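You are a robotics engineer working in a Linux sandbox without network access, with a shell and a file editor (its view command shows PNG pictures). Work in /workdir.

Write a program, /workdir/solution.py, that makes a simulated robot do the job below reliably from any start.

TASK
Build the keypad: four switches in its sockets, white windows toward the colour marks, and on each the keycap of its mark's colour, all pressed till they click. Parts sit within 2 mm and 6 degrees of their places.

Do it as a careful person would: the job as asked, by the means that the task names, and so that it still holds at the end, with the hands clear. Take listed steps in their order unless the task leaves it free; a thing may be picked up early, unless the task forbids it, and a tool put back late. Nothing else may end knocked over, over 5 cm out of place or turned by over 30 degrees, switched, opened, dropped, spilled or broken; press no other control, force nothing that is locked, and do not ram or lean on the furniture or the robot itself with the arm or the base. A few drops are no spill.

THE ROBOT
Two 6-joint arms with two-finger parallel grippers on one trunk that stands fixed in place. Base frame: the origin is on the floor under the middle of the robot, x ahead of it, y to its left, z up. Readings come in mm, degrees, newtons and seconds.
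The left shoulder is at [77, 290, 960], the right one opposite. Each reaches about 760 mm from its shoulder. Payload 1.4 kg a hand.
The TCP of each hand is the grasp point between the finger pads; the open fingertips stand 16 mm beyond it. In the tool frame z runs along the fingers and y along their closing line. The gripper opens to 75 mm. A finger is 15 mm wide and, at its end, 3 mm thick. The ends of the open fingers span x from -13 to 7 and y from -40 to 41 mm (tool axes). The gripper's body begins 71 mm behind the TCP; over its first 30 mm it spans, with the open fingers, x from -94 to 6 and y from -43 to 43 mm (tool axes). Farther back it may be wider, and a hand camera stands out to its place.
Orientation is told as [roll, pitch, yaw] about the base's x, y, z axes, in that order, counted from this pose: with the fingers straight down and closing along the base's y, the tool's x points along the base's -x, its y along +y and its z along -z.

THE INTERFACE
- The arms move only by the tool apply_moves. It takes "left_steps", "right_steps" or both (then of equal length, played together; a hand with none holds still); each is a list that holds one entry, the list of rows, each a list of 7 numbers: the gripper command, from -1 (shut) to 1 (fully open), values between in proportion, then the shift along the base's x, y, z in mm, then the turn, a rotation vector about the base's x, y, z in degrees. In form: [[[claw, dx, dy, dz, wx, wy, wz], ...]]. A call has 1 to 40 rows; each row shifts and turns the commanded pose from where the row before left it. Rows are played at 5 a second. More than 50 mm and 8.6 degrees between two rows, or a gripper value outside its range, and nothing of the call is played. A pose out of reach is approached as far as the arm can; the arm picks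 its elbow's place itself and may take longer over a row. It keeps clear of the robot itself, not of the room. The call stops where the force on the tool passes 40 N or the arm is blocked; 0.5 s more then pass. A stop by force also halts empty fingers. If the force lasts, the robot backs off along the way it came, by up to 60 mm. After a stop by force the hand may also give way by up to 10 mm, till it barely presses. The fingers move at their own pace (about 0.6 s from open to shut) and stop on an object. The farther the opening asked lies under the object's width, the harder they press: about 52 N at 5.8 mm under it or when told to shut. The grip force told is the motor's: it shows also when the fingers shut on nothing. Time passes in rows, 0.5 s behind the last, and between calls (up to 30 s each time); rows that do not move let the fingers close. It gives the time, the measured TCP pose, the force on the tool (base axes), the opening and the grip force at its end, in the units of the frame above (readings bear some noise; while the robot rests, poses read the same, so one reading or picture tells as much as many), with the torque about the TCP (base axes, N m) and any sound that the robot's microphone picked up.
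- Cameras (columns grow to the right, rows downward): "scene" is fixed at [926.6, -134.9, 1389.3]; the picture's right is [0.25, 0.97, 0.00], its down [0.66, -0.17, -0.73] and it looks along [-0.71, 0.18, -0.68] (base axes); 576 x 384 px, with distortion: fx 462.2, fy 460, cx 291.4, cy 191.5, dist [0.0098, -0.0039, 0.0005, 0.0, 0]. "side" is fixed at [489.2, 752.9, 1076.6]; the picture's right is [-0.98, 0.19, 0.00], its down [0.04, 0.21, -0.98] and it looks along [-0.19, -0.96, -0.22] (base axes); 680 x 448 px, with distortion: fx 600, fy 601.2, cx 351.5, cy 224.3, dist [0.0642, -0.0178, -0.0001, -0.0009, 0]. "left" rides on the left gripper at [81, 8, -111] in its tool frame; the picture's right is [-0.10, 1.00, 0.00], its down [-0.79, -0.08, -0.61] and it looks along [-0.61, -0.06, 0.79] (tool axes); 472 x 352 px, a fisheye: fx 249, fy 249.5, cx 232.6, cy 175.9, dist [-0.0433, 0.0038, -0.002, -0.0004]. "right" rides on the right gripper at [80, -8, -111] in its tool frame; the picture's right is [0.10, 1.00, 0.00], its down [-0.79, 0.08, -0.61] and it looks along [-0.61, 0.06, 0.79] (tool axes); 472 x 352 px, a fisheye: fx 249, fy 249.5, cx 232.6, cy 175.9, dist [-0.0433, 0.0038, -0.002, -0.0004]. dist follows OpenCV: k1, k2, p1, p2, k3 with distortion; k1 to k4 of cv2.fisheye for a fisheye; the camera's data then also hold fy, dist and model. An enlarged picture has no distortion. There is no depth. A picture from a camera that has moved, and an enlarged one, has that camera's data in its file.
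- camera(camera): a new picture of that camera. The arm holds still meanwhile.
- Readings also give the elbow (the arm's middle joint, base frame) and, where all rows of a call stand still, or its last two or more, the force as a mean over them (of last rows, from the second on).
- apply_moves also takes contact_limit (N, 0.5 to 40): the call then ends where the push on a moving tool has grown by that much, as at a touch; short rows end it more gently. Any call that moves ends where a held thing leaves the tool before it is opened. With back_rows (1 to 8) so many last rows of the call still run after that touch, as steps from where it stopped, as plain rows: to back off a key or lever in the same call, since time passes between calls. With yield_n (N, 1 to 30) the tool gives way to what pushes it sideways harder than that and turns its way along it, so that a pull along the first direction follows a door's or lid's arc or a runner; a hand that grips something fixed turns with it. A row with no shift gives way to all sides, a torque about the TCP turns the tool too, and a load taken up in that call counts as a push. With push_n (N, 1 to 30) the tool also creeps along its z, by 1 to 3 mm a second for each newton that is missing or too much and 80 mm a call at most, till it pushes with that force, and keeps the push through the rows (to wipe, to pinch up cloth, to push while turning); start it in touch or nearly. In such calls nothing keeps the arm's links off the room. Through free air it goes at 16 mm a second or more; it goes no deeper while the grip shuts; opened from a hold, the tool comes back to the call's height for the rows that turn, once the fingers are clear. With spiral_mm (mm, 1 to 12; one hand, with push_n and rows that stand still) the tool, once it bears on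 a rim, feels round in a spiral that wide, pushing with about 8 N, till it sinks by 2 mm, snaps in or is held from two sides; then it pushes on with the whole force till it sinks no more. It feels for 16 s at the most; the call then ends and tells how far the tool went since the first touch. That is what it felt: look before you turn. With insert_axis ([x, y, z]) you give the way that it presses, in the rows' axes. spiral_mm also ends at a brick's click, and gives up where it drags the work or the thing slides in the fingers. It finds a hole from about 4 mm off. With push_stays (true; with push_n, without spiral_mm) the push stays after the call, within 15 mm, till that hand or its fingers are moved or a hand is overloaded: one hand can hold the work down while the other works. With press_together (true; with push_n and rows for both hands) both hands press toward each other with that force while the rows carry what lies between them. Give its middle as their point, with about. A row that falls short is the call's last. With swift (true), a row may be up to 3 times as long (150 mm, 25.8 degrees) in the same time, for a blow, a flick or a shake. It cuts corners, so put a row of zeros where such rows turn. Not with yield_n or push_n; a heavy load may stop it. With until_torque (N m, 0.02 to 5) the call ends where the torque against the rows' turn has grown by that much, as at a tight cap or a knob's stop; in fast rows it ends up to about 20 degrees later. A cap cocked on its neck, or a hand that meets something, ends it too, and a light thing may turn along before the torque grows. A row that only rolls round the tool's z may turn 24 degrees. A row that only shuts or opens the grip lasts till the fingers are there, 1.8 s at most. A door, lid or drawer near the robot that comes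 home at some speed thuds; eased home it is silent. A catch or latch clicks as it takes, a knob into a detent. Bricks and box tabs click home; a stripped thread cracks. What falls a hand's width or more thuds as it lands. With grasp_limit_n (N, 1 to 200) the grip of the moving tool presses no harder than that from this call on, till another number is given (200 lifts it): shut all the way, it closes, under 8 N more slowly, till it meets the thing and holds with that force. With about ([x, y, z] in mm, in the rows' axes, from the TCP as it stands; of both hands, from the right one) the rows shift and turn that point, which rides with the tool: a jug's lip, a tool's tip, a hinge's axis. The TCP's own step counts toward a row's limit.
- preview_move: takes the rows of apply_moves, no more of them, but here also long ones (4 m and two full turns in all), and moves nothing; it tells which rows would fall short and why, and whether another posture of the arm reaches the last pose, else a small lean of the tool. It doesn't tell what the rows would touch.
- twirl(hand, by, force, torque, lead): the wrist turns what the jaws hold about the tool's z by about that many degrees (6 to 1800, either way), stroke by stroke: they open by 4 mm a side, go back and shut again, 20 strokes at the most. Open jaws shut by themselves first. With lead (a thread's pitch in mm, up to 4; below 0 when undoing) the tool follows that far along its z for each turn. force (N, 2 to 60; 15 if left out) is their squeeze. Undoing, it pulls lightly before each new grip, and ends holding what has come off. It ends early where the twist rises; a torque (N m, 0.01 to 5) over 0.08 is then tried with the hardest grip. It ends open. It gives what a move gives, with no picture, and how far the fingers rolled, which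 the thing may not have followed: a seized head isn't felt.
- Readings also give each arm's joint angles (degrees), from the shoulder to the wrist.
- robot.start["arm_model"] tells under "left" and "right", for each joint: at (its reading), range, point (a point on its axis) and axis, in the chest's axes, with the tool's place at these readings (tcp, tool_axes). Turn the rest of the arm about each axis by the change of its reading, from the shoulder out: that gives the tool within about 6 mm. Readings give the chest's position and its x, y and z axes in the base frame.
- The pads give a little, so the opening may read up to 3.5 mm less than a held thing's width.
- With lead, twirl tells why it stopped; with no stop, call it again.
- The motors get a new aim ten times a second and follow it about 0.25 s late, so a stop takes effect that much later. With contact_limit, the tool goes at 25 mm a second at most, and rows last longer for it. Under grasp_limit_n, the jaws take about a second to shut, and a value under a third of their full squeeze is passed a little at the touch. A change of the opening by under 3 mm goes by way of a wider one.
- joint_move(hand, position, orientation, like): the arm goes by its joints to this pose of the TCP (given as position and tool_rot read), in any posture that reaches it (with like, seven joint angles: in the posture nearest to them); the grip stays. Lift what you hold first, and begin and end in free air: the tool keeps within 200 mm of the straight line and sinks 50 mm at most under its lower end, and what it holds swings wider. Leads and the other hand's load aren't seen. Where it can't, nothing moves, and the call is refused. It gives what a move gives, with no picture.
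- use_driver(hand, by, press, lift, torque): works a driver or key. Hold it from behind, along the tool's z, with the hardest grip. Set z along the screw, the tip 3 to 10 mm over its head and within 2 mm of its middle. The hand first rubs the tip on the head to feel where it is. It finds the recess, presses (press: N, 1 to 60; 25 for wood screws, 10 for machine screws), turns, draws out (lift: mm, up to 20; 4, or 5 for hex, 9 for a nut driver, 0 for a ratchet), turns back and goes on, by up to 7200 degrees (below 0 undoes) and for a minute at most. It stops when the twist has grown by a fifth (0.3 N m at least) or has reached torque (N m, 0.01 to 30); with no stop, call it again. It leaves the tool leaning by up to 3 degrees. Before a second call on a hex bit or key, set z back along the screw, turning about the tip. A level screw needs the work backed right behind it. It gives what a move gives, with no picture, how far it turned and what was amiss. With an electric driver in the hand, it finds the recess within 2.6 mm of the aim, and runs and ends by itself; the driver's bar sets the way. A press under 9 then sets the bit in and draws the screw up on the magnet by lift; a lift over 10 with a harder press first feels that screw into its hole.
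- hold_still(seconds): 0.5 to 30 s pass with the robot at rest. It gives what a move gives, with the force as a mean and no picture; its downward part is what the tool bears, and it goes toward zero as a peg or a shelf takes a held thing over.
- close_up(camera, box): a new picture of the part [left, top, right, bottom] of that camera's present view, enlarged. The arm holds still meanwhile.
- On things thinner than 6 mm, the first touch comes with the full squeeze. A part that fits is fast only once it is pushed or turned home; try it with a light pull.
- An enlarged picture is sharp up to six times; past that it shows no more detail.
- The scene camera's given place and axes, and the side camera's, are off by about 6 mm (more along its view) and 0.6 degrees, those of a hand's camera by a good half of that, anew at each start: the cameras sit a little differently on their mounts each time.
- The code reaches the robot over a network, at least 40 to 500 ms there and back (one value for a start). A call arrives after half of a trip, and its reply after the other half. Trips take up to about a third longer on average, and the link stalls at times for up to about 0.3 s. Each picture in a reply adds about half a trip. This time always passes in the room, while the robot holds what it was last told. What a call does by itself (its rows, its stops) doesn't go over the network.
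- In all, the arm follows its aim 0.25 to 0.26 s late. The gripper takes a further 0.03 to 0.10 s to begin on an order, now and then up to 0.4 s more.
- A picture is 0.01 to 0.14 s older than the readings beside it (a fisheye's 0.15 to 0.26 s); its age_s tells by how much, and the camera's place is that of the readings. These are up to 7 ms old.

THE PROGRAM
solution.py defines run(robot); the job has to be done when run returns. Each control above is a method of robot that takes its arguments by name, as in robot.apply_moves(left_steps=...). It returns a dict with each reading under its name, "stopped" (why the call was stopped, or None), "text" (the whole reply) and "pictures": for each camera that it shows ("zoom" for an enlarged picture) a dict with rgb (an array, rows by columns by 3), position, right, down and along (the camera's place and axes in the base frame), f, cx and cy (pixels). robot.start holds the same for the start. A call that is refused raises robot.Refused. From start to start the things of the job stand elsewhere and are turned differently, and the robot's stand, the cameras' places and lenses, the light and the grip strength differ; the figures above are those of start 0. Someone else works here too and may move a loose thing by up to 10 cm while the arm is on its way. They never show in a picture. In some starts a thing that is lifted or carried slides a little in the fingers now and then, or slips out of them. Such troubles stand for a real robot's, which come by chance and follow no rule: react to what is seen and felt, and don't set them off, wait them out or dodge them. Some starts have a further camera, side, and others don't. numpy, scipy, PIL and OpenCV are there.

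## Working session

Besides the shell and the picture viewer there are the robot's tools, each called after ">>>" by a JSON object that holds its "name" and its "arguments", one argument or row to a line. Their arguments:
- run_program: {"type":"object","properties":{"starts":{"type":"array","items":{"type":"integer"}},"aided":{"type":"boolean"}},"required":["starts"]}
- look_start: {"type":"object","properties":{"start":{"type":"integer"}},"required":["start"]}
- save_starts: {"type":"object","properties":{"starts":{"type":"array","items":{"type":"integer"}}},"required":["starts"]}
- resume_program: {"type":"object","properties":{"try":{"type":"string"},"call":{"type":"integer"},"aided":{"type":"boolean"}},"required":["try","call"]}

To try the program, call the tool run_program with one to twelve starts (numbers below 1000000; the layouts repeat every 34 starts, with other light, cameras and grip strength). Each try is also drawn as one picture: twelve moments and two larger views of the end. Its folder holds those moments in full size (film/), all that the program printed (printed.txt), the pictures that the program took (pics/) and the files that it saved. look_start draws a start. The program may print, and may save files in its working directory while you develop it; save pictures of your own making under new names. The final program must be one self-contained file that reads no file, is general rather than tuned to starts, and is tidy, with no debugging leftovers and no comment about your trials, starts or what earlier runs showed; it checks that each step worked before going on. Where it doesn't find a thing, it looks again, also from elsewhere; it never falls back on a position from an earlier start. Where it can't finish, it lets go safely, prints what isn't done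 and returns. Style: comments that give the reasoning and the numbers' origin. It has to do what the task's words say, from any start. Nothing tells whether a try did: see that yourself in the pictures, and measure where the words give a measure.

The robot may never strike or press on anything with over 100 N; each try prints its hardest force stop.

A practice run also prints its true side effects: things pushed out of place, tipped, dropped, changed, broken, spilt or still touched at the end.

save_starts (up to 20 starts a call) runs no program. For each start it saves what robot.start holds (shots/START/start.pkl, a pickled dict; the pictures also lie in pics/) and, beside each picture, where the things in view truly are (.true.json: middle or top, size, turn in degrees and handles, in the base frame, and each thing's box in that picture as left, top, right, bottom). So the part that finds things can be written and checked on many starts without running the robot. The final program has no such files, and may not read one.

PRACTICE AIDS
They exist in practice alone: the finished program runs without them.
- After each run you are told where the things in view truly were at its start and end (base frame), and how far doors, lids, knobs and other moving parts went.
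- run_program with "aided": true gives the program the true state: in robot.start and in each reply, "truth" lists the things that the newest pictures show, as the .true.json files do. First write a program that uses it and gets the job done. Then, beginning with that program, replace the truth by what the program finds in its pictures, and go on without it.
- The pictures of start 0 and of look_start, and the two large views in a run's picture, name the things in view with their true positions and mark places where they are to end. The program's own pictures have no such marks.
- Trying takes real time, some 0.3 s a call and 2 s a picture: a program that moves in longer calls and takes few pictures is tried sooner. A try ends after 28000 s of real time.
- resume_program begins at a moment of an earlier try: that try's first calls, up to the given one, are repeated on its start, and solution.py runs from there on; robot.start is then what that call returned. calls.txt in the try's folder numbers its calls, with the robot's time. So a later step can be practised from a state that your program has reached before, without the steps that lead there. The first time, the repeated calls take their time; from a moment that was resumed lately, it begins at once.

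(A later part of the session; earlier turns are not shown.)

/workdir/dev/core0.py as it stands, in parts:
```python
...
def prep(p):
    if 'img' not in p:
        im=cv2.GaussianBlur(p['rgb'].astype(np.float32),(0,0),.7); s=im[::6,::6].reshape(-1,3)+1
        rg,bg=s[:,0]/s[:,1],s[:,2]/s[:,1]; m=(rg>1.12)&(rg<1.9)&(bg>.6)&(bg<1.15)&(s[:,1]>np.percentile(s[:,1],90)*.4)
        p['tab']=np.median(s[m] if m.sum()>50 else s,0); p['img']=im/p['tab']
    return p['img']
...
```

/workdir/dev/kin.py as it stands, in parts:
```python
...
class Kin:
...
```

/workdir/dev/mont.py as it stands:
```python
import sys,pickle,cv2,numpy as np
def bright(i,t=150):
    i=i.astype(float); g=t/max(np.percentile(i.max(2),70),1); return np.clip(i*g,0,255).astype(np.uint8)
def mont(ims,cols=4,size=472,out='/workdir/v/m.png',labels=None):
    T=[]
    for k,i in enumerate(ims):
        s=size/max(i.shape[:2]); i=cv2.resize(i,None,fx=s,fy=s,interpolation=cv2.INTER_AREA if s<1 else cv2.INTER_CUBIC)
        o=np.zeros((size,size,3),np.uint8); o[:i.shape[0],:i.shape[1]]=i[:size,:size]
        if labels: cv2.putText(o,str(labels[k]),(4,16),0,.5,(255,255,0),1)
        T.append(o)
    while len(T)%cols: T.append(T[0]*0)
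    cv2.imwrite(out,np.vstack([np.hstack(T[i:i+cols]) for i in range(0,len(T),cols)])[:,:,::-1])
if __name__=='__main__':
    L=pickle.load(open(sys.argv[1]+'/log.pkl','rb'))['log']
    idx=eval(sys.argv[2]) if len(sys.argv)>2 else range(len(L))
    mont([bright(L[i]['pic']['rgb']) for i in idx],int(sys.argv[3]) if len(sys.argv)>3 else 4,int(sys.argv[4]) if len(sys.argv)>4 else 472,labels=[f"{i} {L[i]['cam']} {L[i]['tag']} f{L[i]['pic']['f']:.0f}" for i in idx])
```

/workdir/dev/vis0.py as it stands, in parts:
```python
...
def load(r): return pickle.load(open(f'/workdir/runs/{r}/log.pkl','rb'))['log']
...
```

View /workdir/v/m.png

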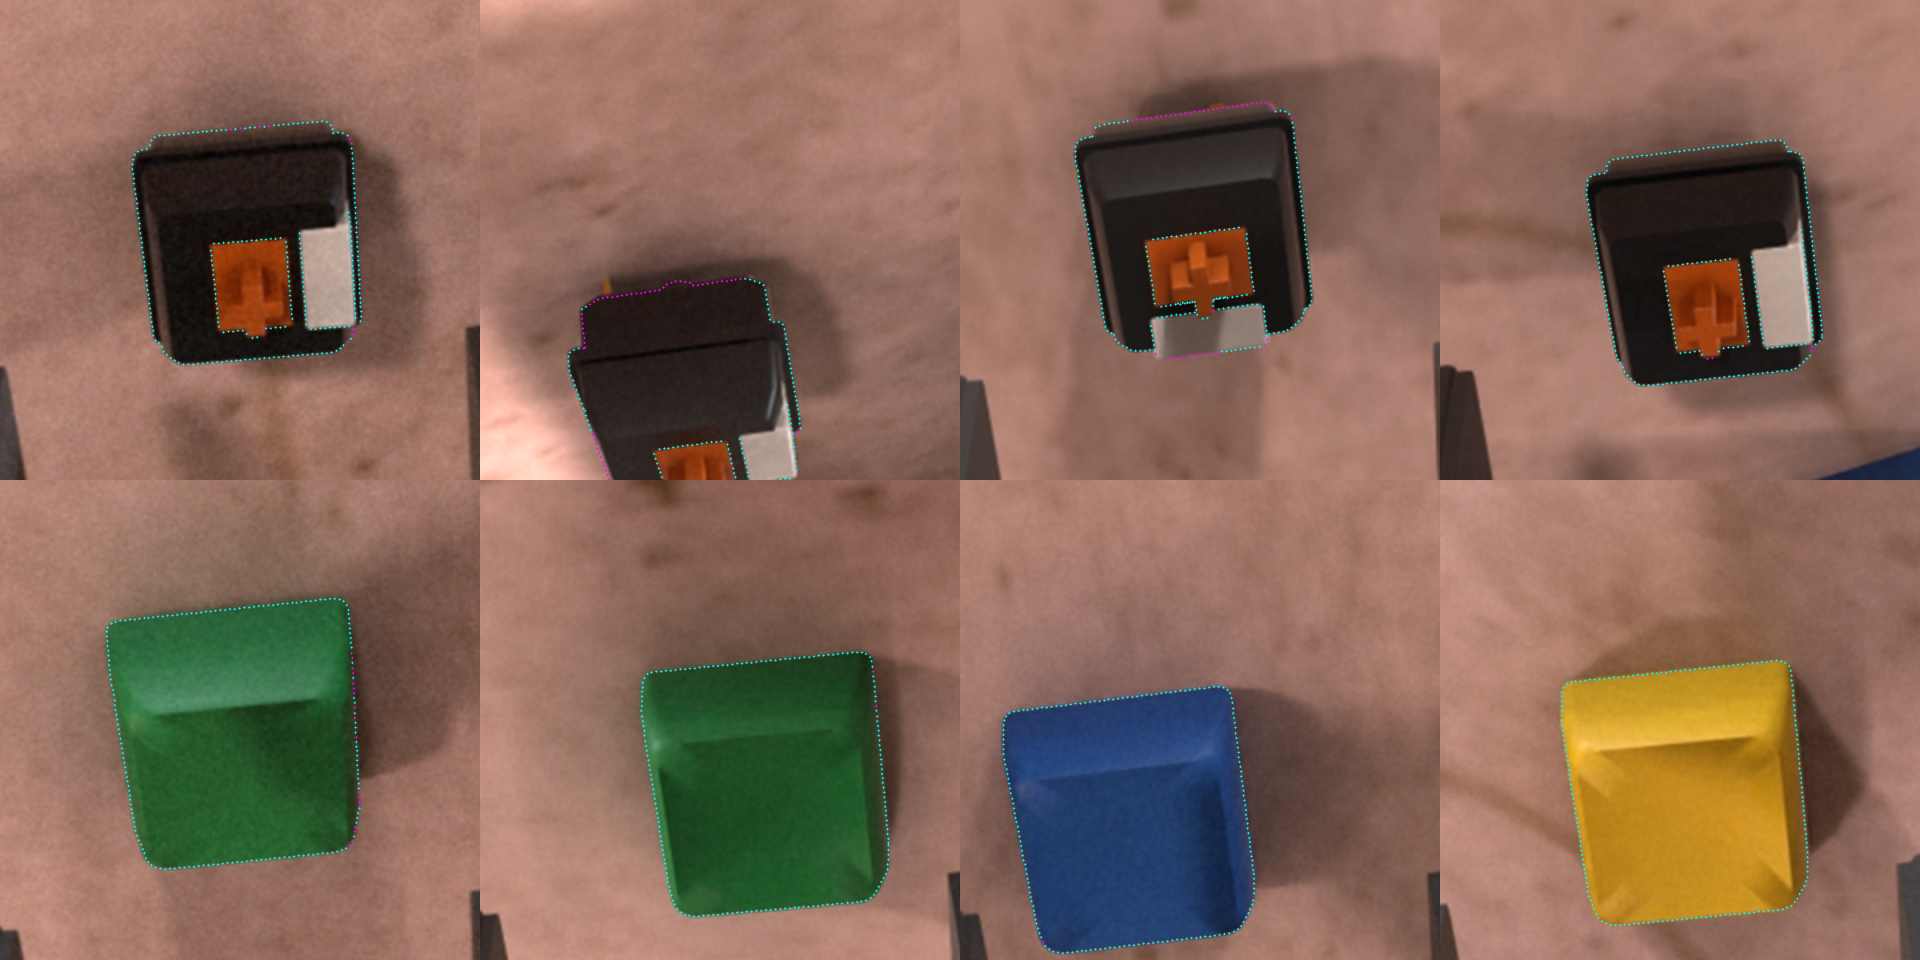

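```bash
cd /workdir/dev; python3 -c "
from mont import *
import glob
ims=[]
for s in (2,8):
    fs=sorted(glob.glob(f'../runs/008_start{s}/pics/*.png')); fs=[f for f in fs if '/000_' not in f]; print(fs)
    for n in fs:
        ims.append(bright(cv2.imread(n)[:,:,::-1]))
mont(ims,4,480)
"
```

```text
['../runs/008_start2/pics/003_scene.png', '../runs/008_start2/pics/004_zoom.png', '../runs/008_start2/pics/005_zoom.png', '../runs/008_start2/pics/006_zoom.png', '../runs/008_start2/pics/007_zoom.png', '../runs/008_start2/pics/009_zoom.png']
['../runs/008_start8/pics/004_scene.png', '../runs/008_start8/pics/005_zoom.png', '../runs/008_start8/pics/006_zoom.png', '../runs/008_start8/pics/007_zoom.png', '../runs/008_start8/pics/008_zoom.png', '../runs/008_start8/pics/010_zoom.png']
```

View /workdir/v/m.png

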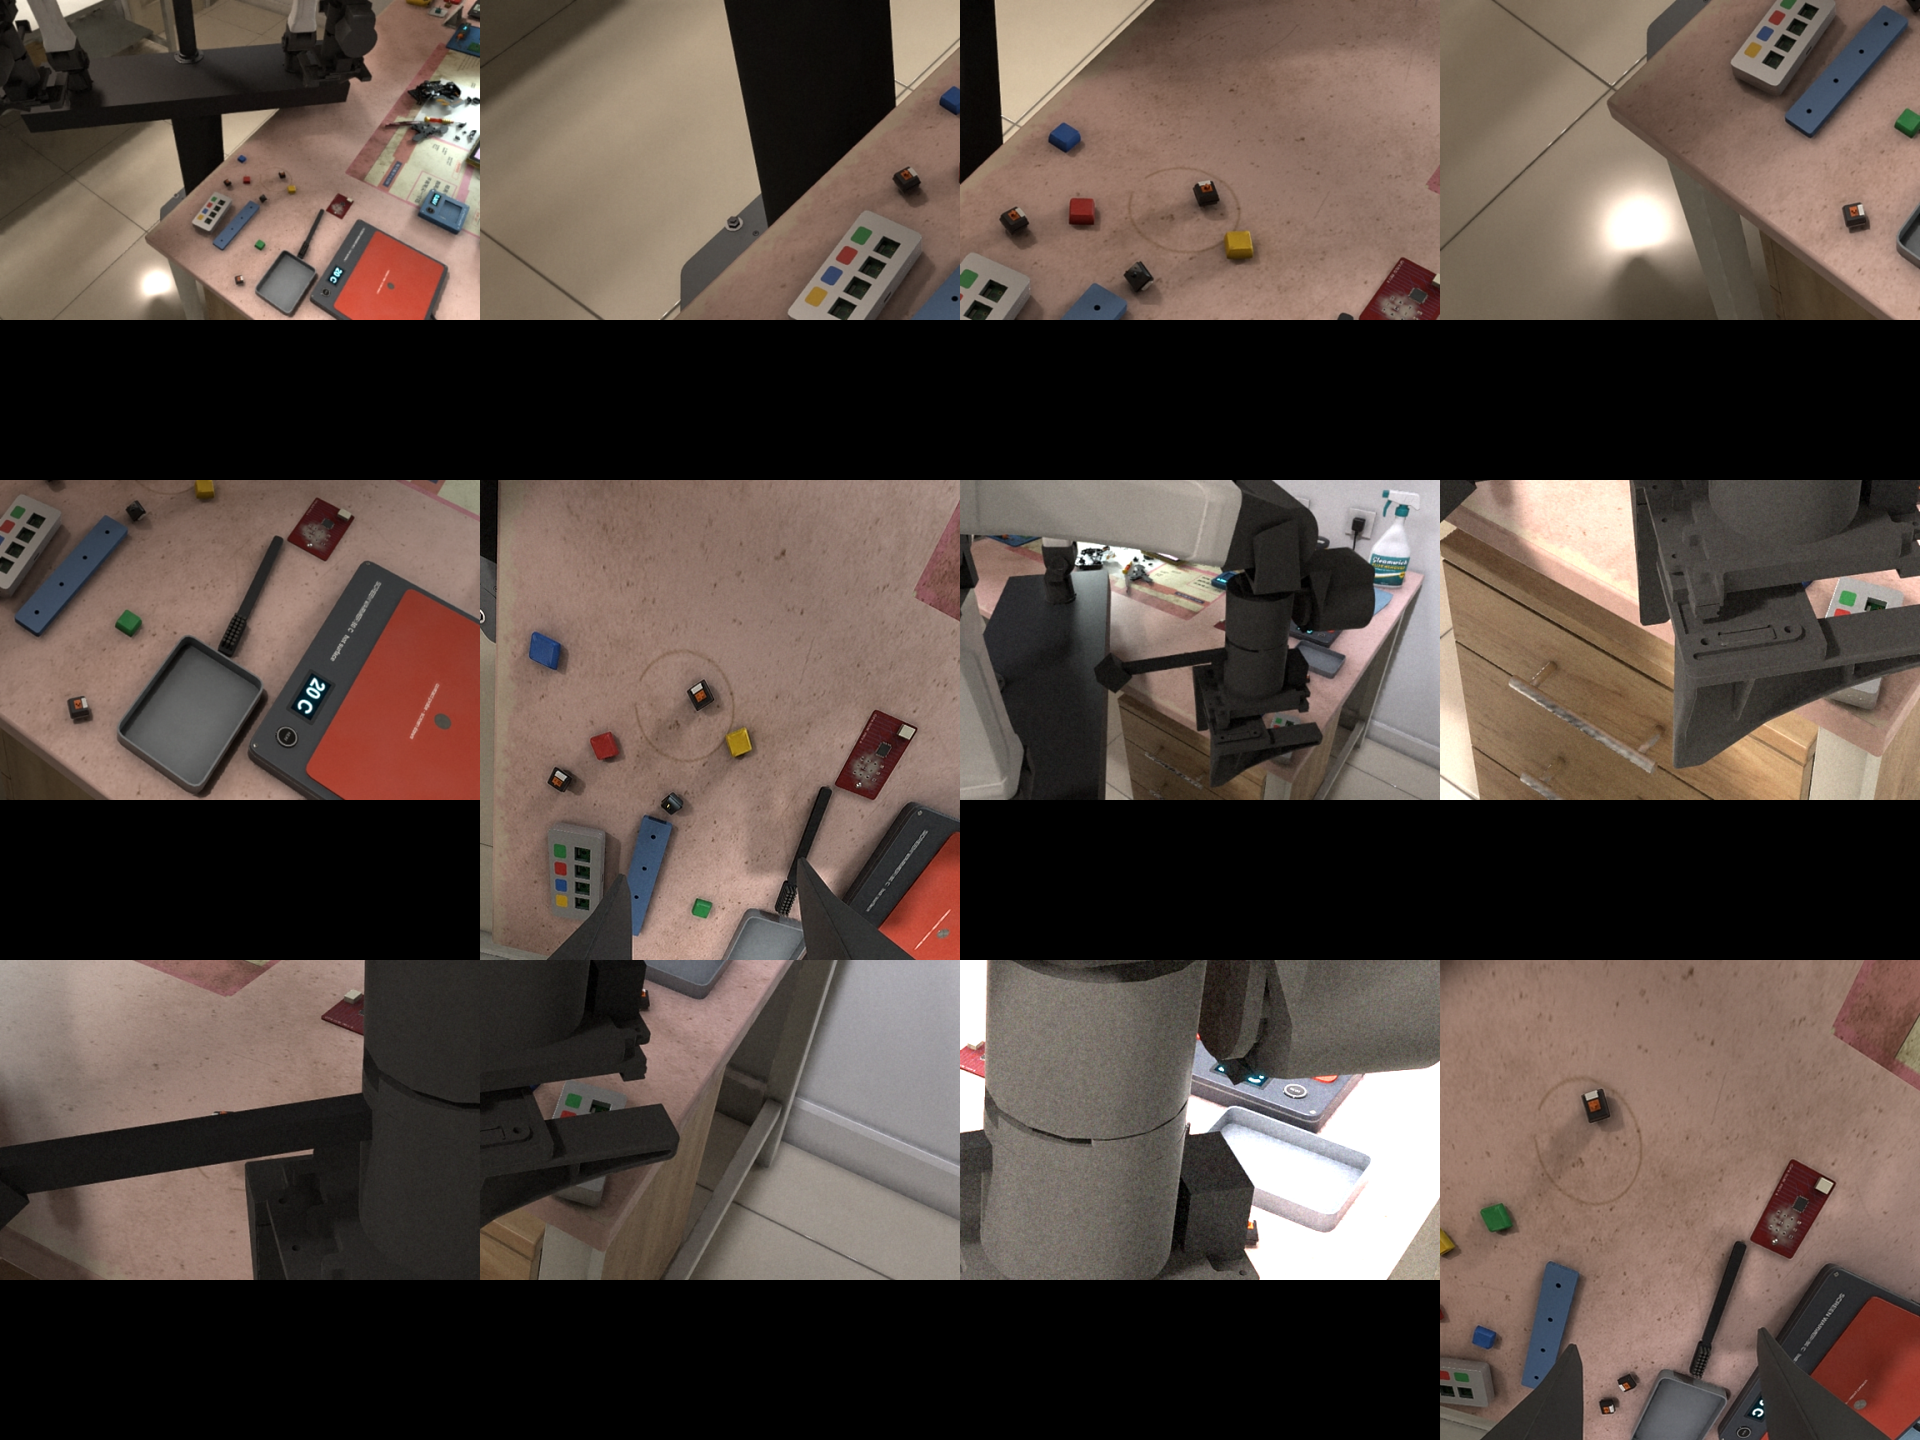

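```bash
cd /workdir/dev; df -h /workdir | tail -1; cat > t.py <<'E'
from core0 import *
for s in (0,2,5,9):
    L=load(f'007_start{s}')
    for h in('left','right'):
        v=[]
        for e in L:
            if e['cam']==h: prep(e['pic']); v.append(e['pic']['tab'])
        v=np.array(v); a=np.log(v[:,0]/v[:,1]); b=np.log(v[:,2]/v[:,1])
        print(s,h,'G',np.percentile(v[:,1],[0,50,100]).round(),'a',np.percentile(a,[0,15,50,85,100]),'b',np.percentile(b,[0,15,50,85,100]))
A=[];B=[]
for s in range(34):
    st=pickle.load(open(f'../shots/{s}/start.pkl','rb')); k=Kin(st,'left'); A.append(np.r_[st['chest position'],k.pt[0],k.pt[1]])
    for h in('left','right'):
        p=st['pictures'][h]; prep(p); B.append(np.r_[p['tab'][1],np.log(p['tab'][[0,2]]/p['tab'][1]),p['f'],p['rgb'].shape[:2]])
print(np.min(A,0),np.max(A,0)); print(np.min(B,0),np.max(B,0)); print(st['arm_model']['left']); print(st.keys())
E
python3 t.py; cat c4.py | head -30; grep -n "sig\|prior" c5.py | head
```

```text
/dev/vda        252G  1.9G   80G   3% /
0 left G [53. 71. 82.] a [0.19 0.22 0.26 0.28 0.3 ] b [-0.19 -0.17 -0.15 -0.15 -0.14]
0 right G [49. 57. 82.] a [0.19 0.22 0.26 0.32 0.35] b [-0.24 -0.21 -0.18 -0.15 -0.14]
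2 left G [59. 72. 80.] a [0.18 0.19 0.2  0.21 0.23] b [-0.13 -0.11 -0.11 -0.1  -0.08]
2 right G [54. 62. 79.] a [0.18 0.19 0.26 0.28 0.28] b [-0.2  -0.19 -0.18 -0.17 -0.16]
5 left G [ 74.  92. 104.] a [0.16 0.18 0.18 0.19 0.19] b [-0.13 -0.12 -0.12 -0.11 -0.1 ]
5 right G [59. 72. 99.] a [0.16 0.17 0.17 0.18 0.19] b [-0.14 -0.13 -0.13 -0.12 -0.12]
9 left G [53. 69. 81.] a [0.21 0.23 0.24 0.25 0.27] b [-0.18 -0.17 -0.17 -0.16 -0.14]
9 right G [60. 73. 87.] a [0.22 0.26 0.28 0.3  0.31] b [-0.23 -0.22 -0.2  -0.18 -0.15]
[ -0.3  -0.2 959.8  59.7 299.8 918.9  75.2 287.  959.8] [  0.2   0.2 960.2  60.2 300.2 919.3  80.1 310.5 960.2]
[ 63.21   0.14  -0.23 249.   352.   472.  ] [115.51   0.25  -0.05 249.   352.   472.  ]
{'at': [-0.44, 12.71, 0.0, 92.81, 74.24, 90.19, -0.48], 'range': [[-148.0, 173.0], [-88.0, 118.0], [0.0, 0.0], [2.0, 175.0], [-88.0, 88.0], [2.0, 178.0], [-118.0, 118.0]], 'point': [[60.0, 300.0, -40.9], [80.0, 300.1, 0.0], [80.0, 300.1, 0.0], [138.1, 300.6, 257.5], [390.2, 302.5, 249.8], [430.0, 302.9, 176.0], [390.7, 302.7, 140.5]], 'axis': [[0.0, 0.0, -1.0], [-0.0078, 1.0, 0.0], [0.0, 0.0, 0.0], [-0.0078, 1.0, 0.0], [-0.0078, 1.0, 0.0], [1.0, 0.0078, 0.0042], [-0.0042, -0.0033, 1.0]], 'slides': [False, False, False, False, False, False, False], 'tcp': [347.2, 303.1, 9.3], 'tool_axes': [[-1.0, 0.0007, -0.0042], [0.0007, 1.0, 0.0033], [0.0042, 0.0033, -1.0]]}
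dict_keys(['stopped', 'text', 'clock', 'left_position', 'left_tool_rot', 'left_ft_force', 'left_ft_torque', 'left_opening', 'left_gripper_force', 'left_joint angles', 'left_elbow', 'right_position', 'right_tool_rot', 'right_ft_force', 'right_ft_torque', 'right_opening', 'right_gripper_force', 'right_joint angles', 'right_elbow', 'chest position', 'chest axes', 'pictures', 'arm_model'])
from core0 import *
from mont import mont
obs=[];Ms=[];keys=[];Xn={}
for s in(0,2,5,9):
    L=load(f'007_start{s}')
    for h in('left','right'):
        E=[e for e in L if e['cam']==h]; X=[inv(camT(e['pic']))@hand(e) for e in E]
        M=T(Rot.from_matrix([x[:3,:3] for x in X]).mean().as_matrix(),np.mean([x[:3,3] for x in X],0)); Xn[s,h]=M
        F=[e for e in E if e['tag']=='fingers' or 'key' in e['tag']]
        e=[e for e in F if e['tag']=='fingers'][-1]; m=finger_model(FI0,e['read'][h+'_opening'])
        M1,sc=slide(e['pic'],m,M,(),60); M1,q,_,_=refine(e['pic'],m,M1,sig=(5,5,5,.3,.3,.3))
        e=[e for e in F if e['tag']=='fingers'][-2]; m=finger_model(FI0,e['read'][h+'_opening'])
        M1,q,_,_=refine(e['pic'],m,M1,sig=(5,5,5,.3,.3,.3),radii=(12,8,6,4))
        M1[:3,:3]=M[:3,:3]
        for e in F: obs.append((e['pic'],len(Ms),e['read'][h+'_opening'],()))
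        Ms.append(M1);keys.append((s,h))
g,Ms,O=bundle(obs,finger_model,FI0,np.array([.5,.05,.5,.5,.2,.3,.02,.1]),Ms,np.array([5,5,5,.35,.35,.35]),radii=(8,6,4,3,2,2,2))
print(g.round(3))
for k,M in zip(keys,Ms): print(k,inv(Xn[k])[:3,3],diff(Xn[k],M))
pickle.dump(dict(g=g,X=dict(zip(keys,Ms)),Xn=Xn),open('fing.pkl','wb'))
# per-picture scatter
for (p,k,op,_),o in list(zip(obs,O))[:22]:
    M,q,_,_=refine(p,finger_model(g,op),Ms[k],sig=(5,5,5,.01,.01,.01),radii=(3,2,2)); print(keys[k],op,'%.2f'%q,diff(Ms[k],M)[:3])
mont([draw(obs[i][0],O[i],2) for i in(4,5,6,19,20,21)],3,640)
4:sig=np.r_[1,1,1,2,1.5,2.5,.1,.15,.3,.3,.5,.5,2,2,2,.35,.35,.35,.5,.3,.5]
17:    A=(S/ns[:,None]).reshape(-1,21); b=((Y-S@mu)/ns).ravel(); return mu+np.linalg.solve(A.T@A+np.diag(sig**-2),A.T@b)
27:print('prior',np.sqrt(np.mean(np.square(np.concatenate([Y-S@mu for S,Y in data.values()])),0)))
```

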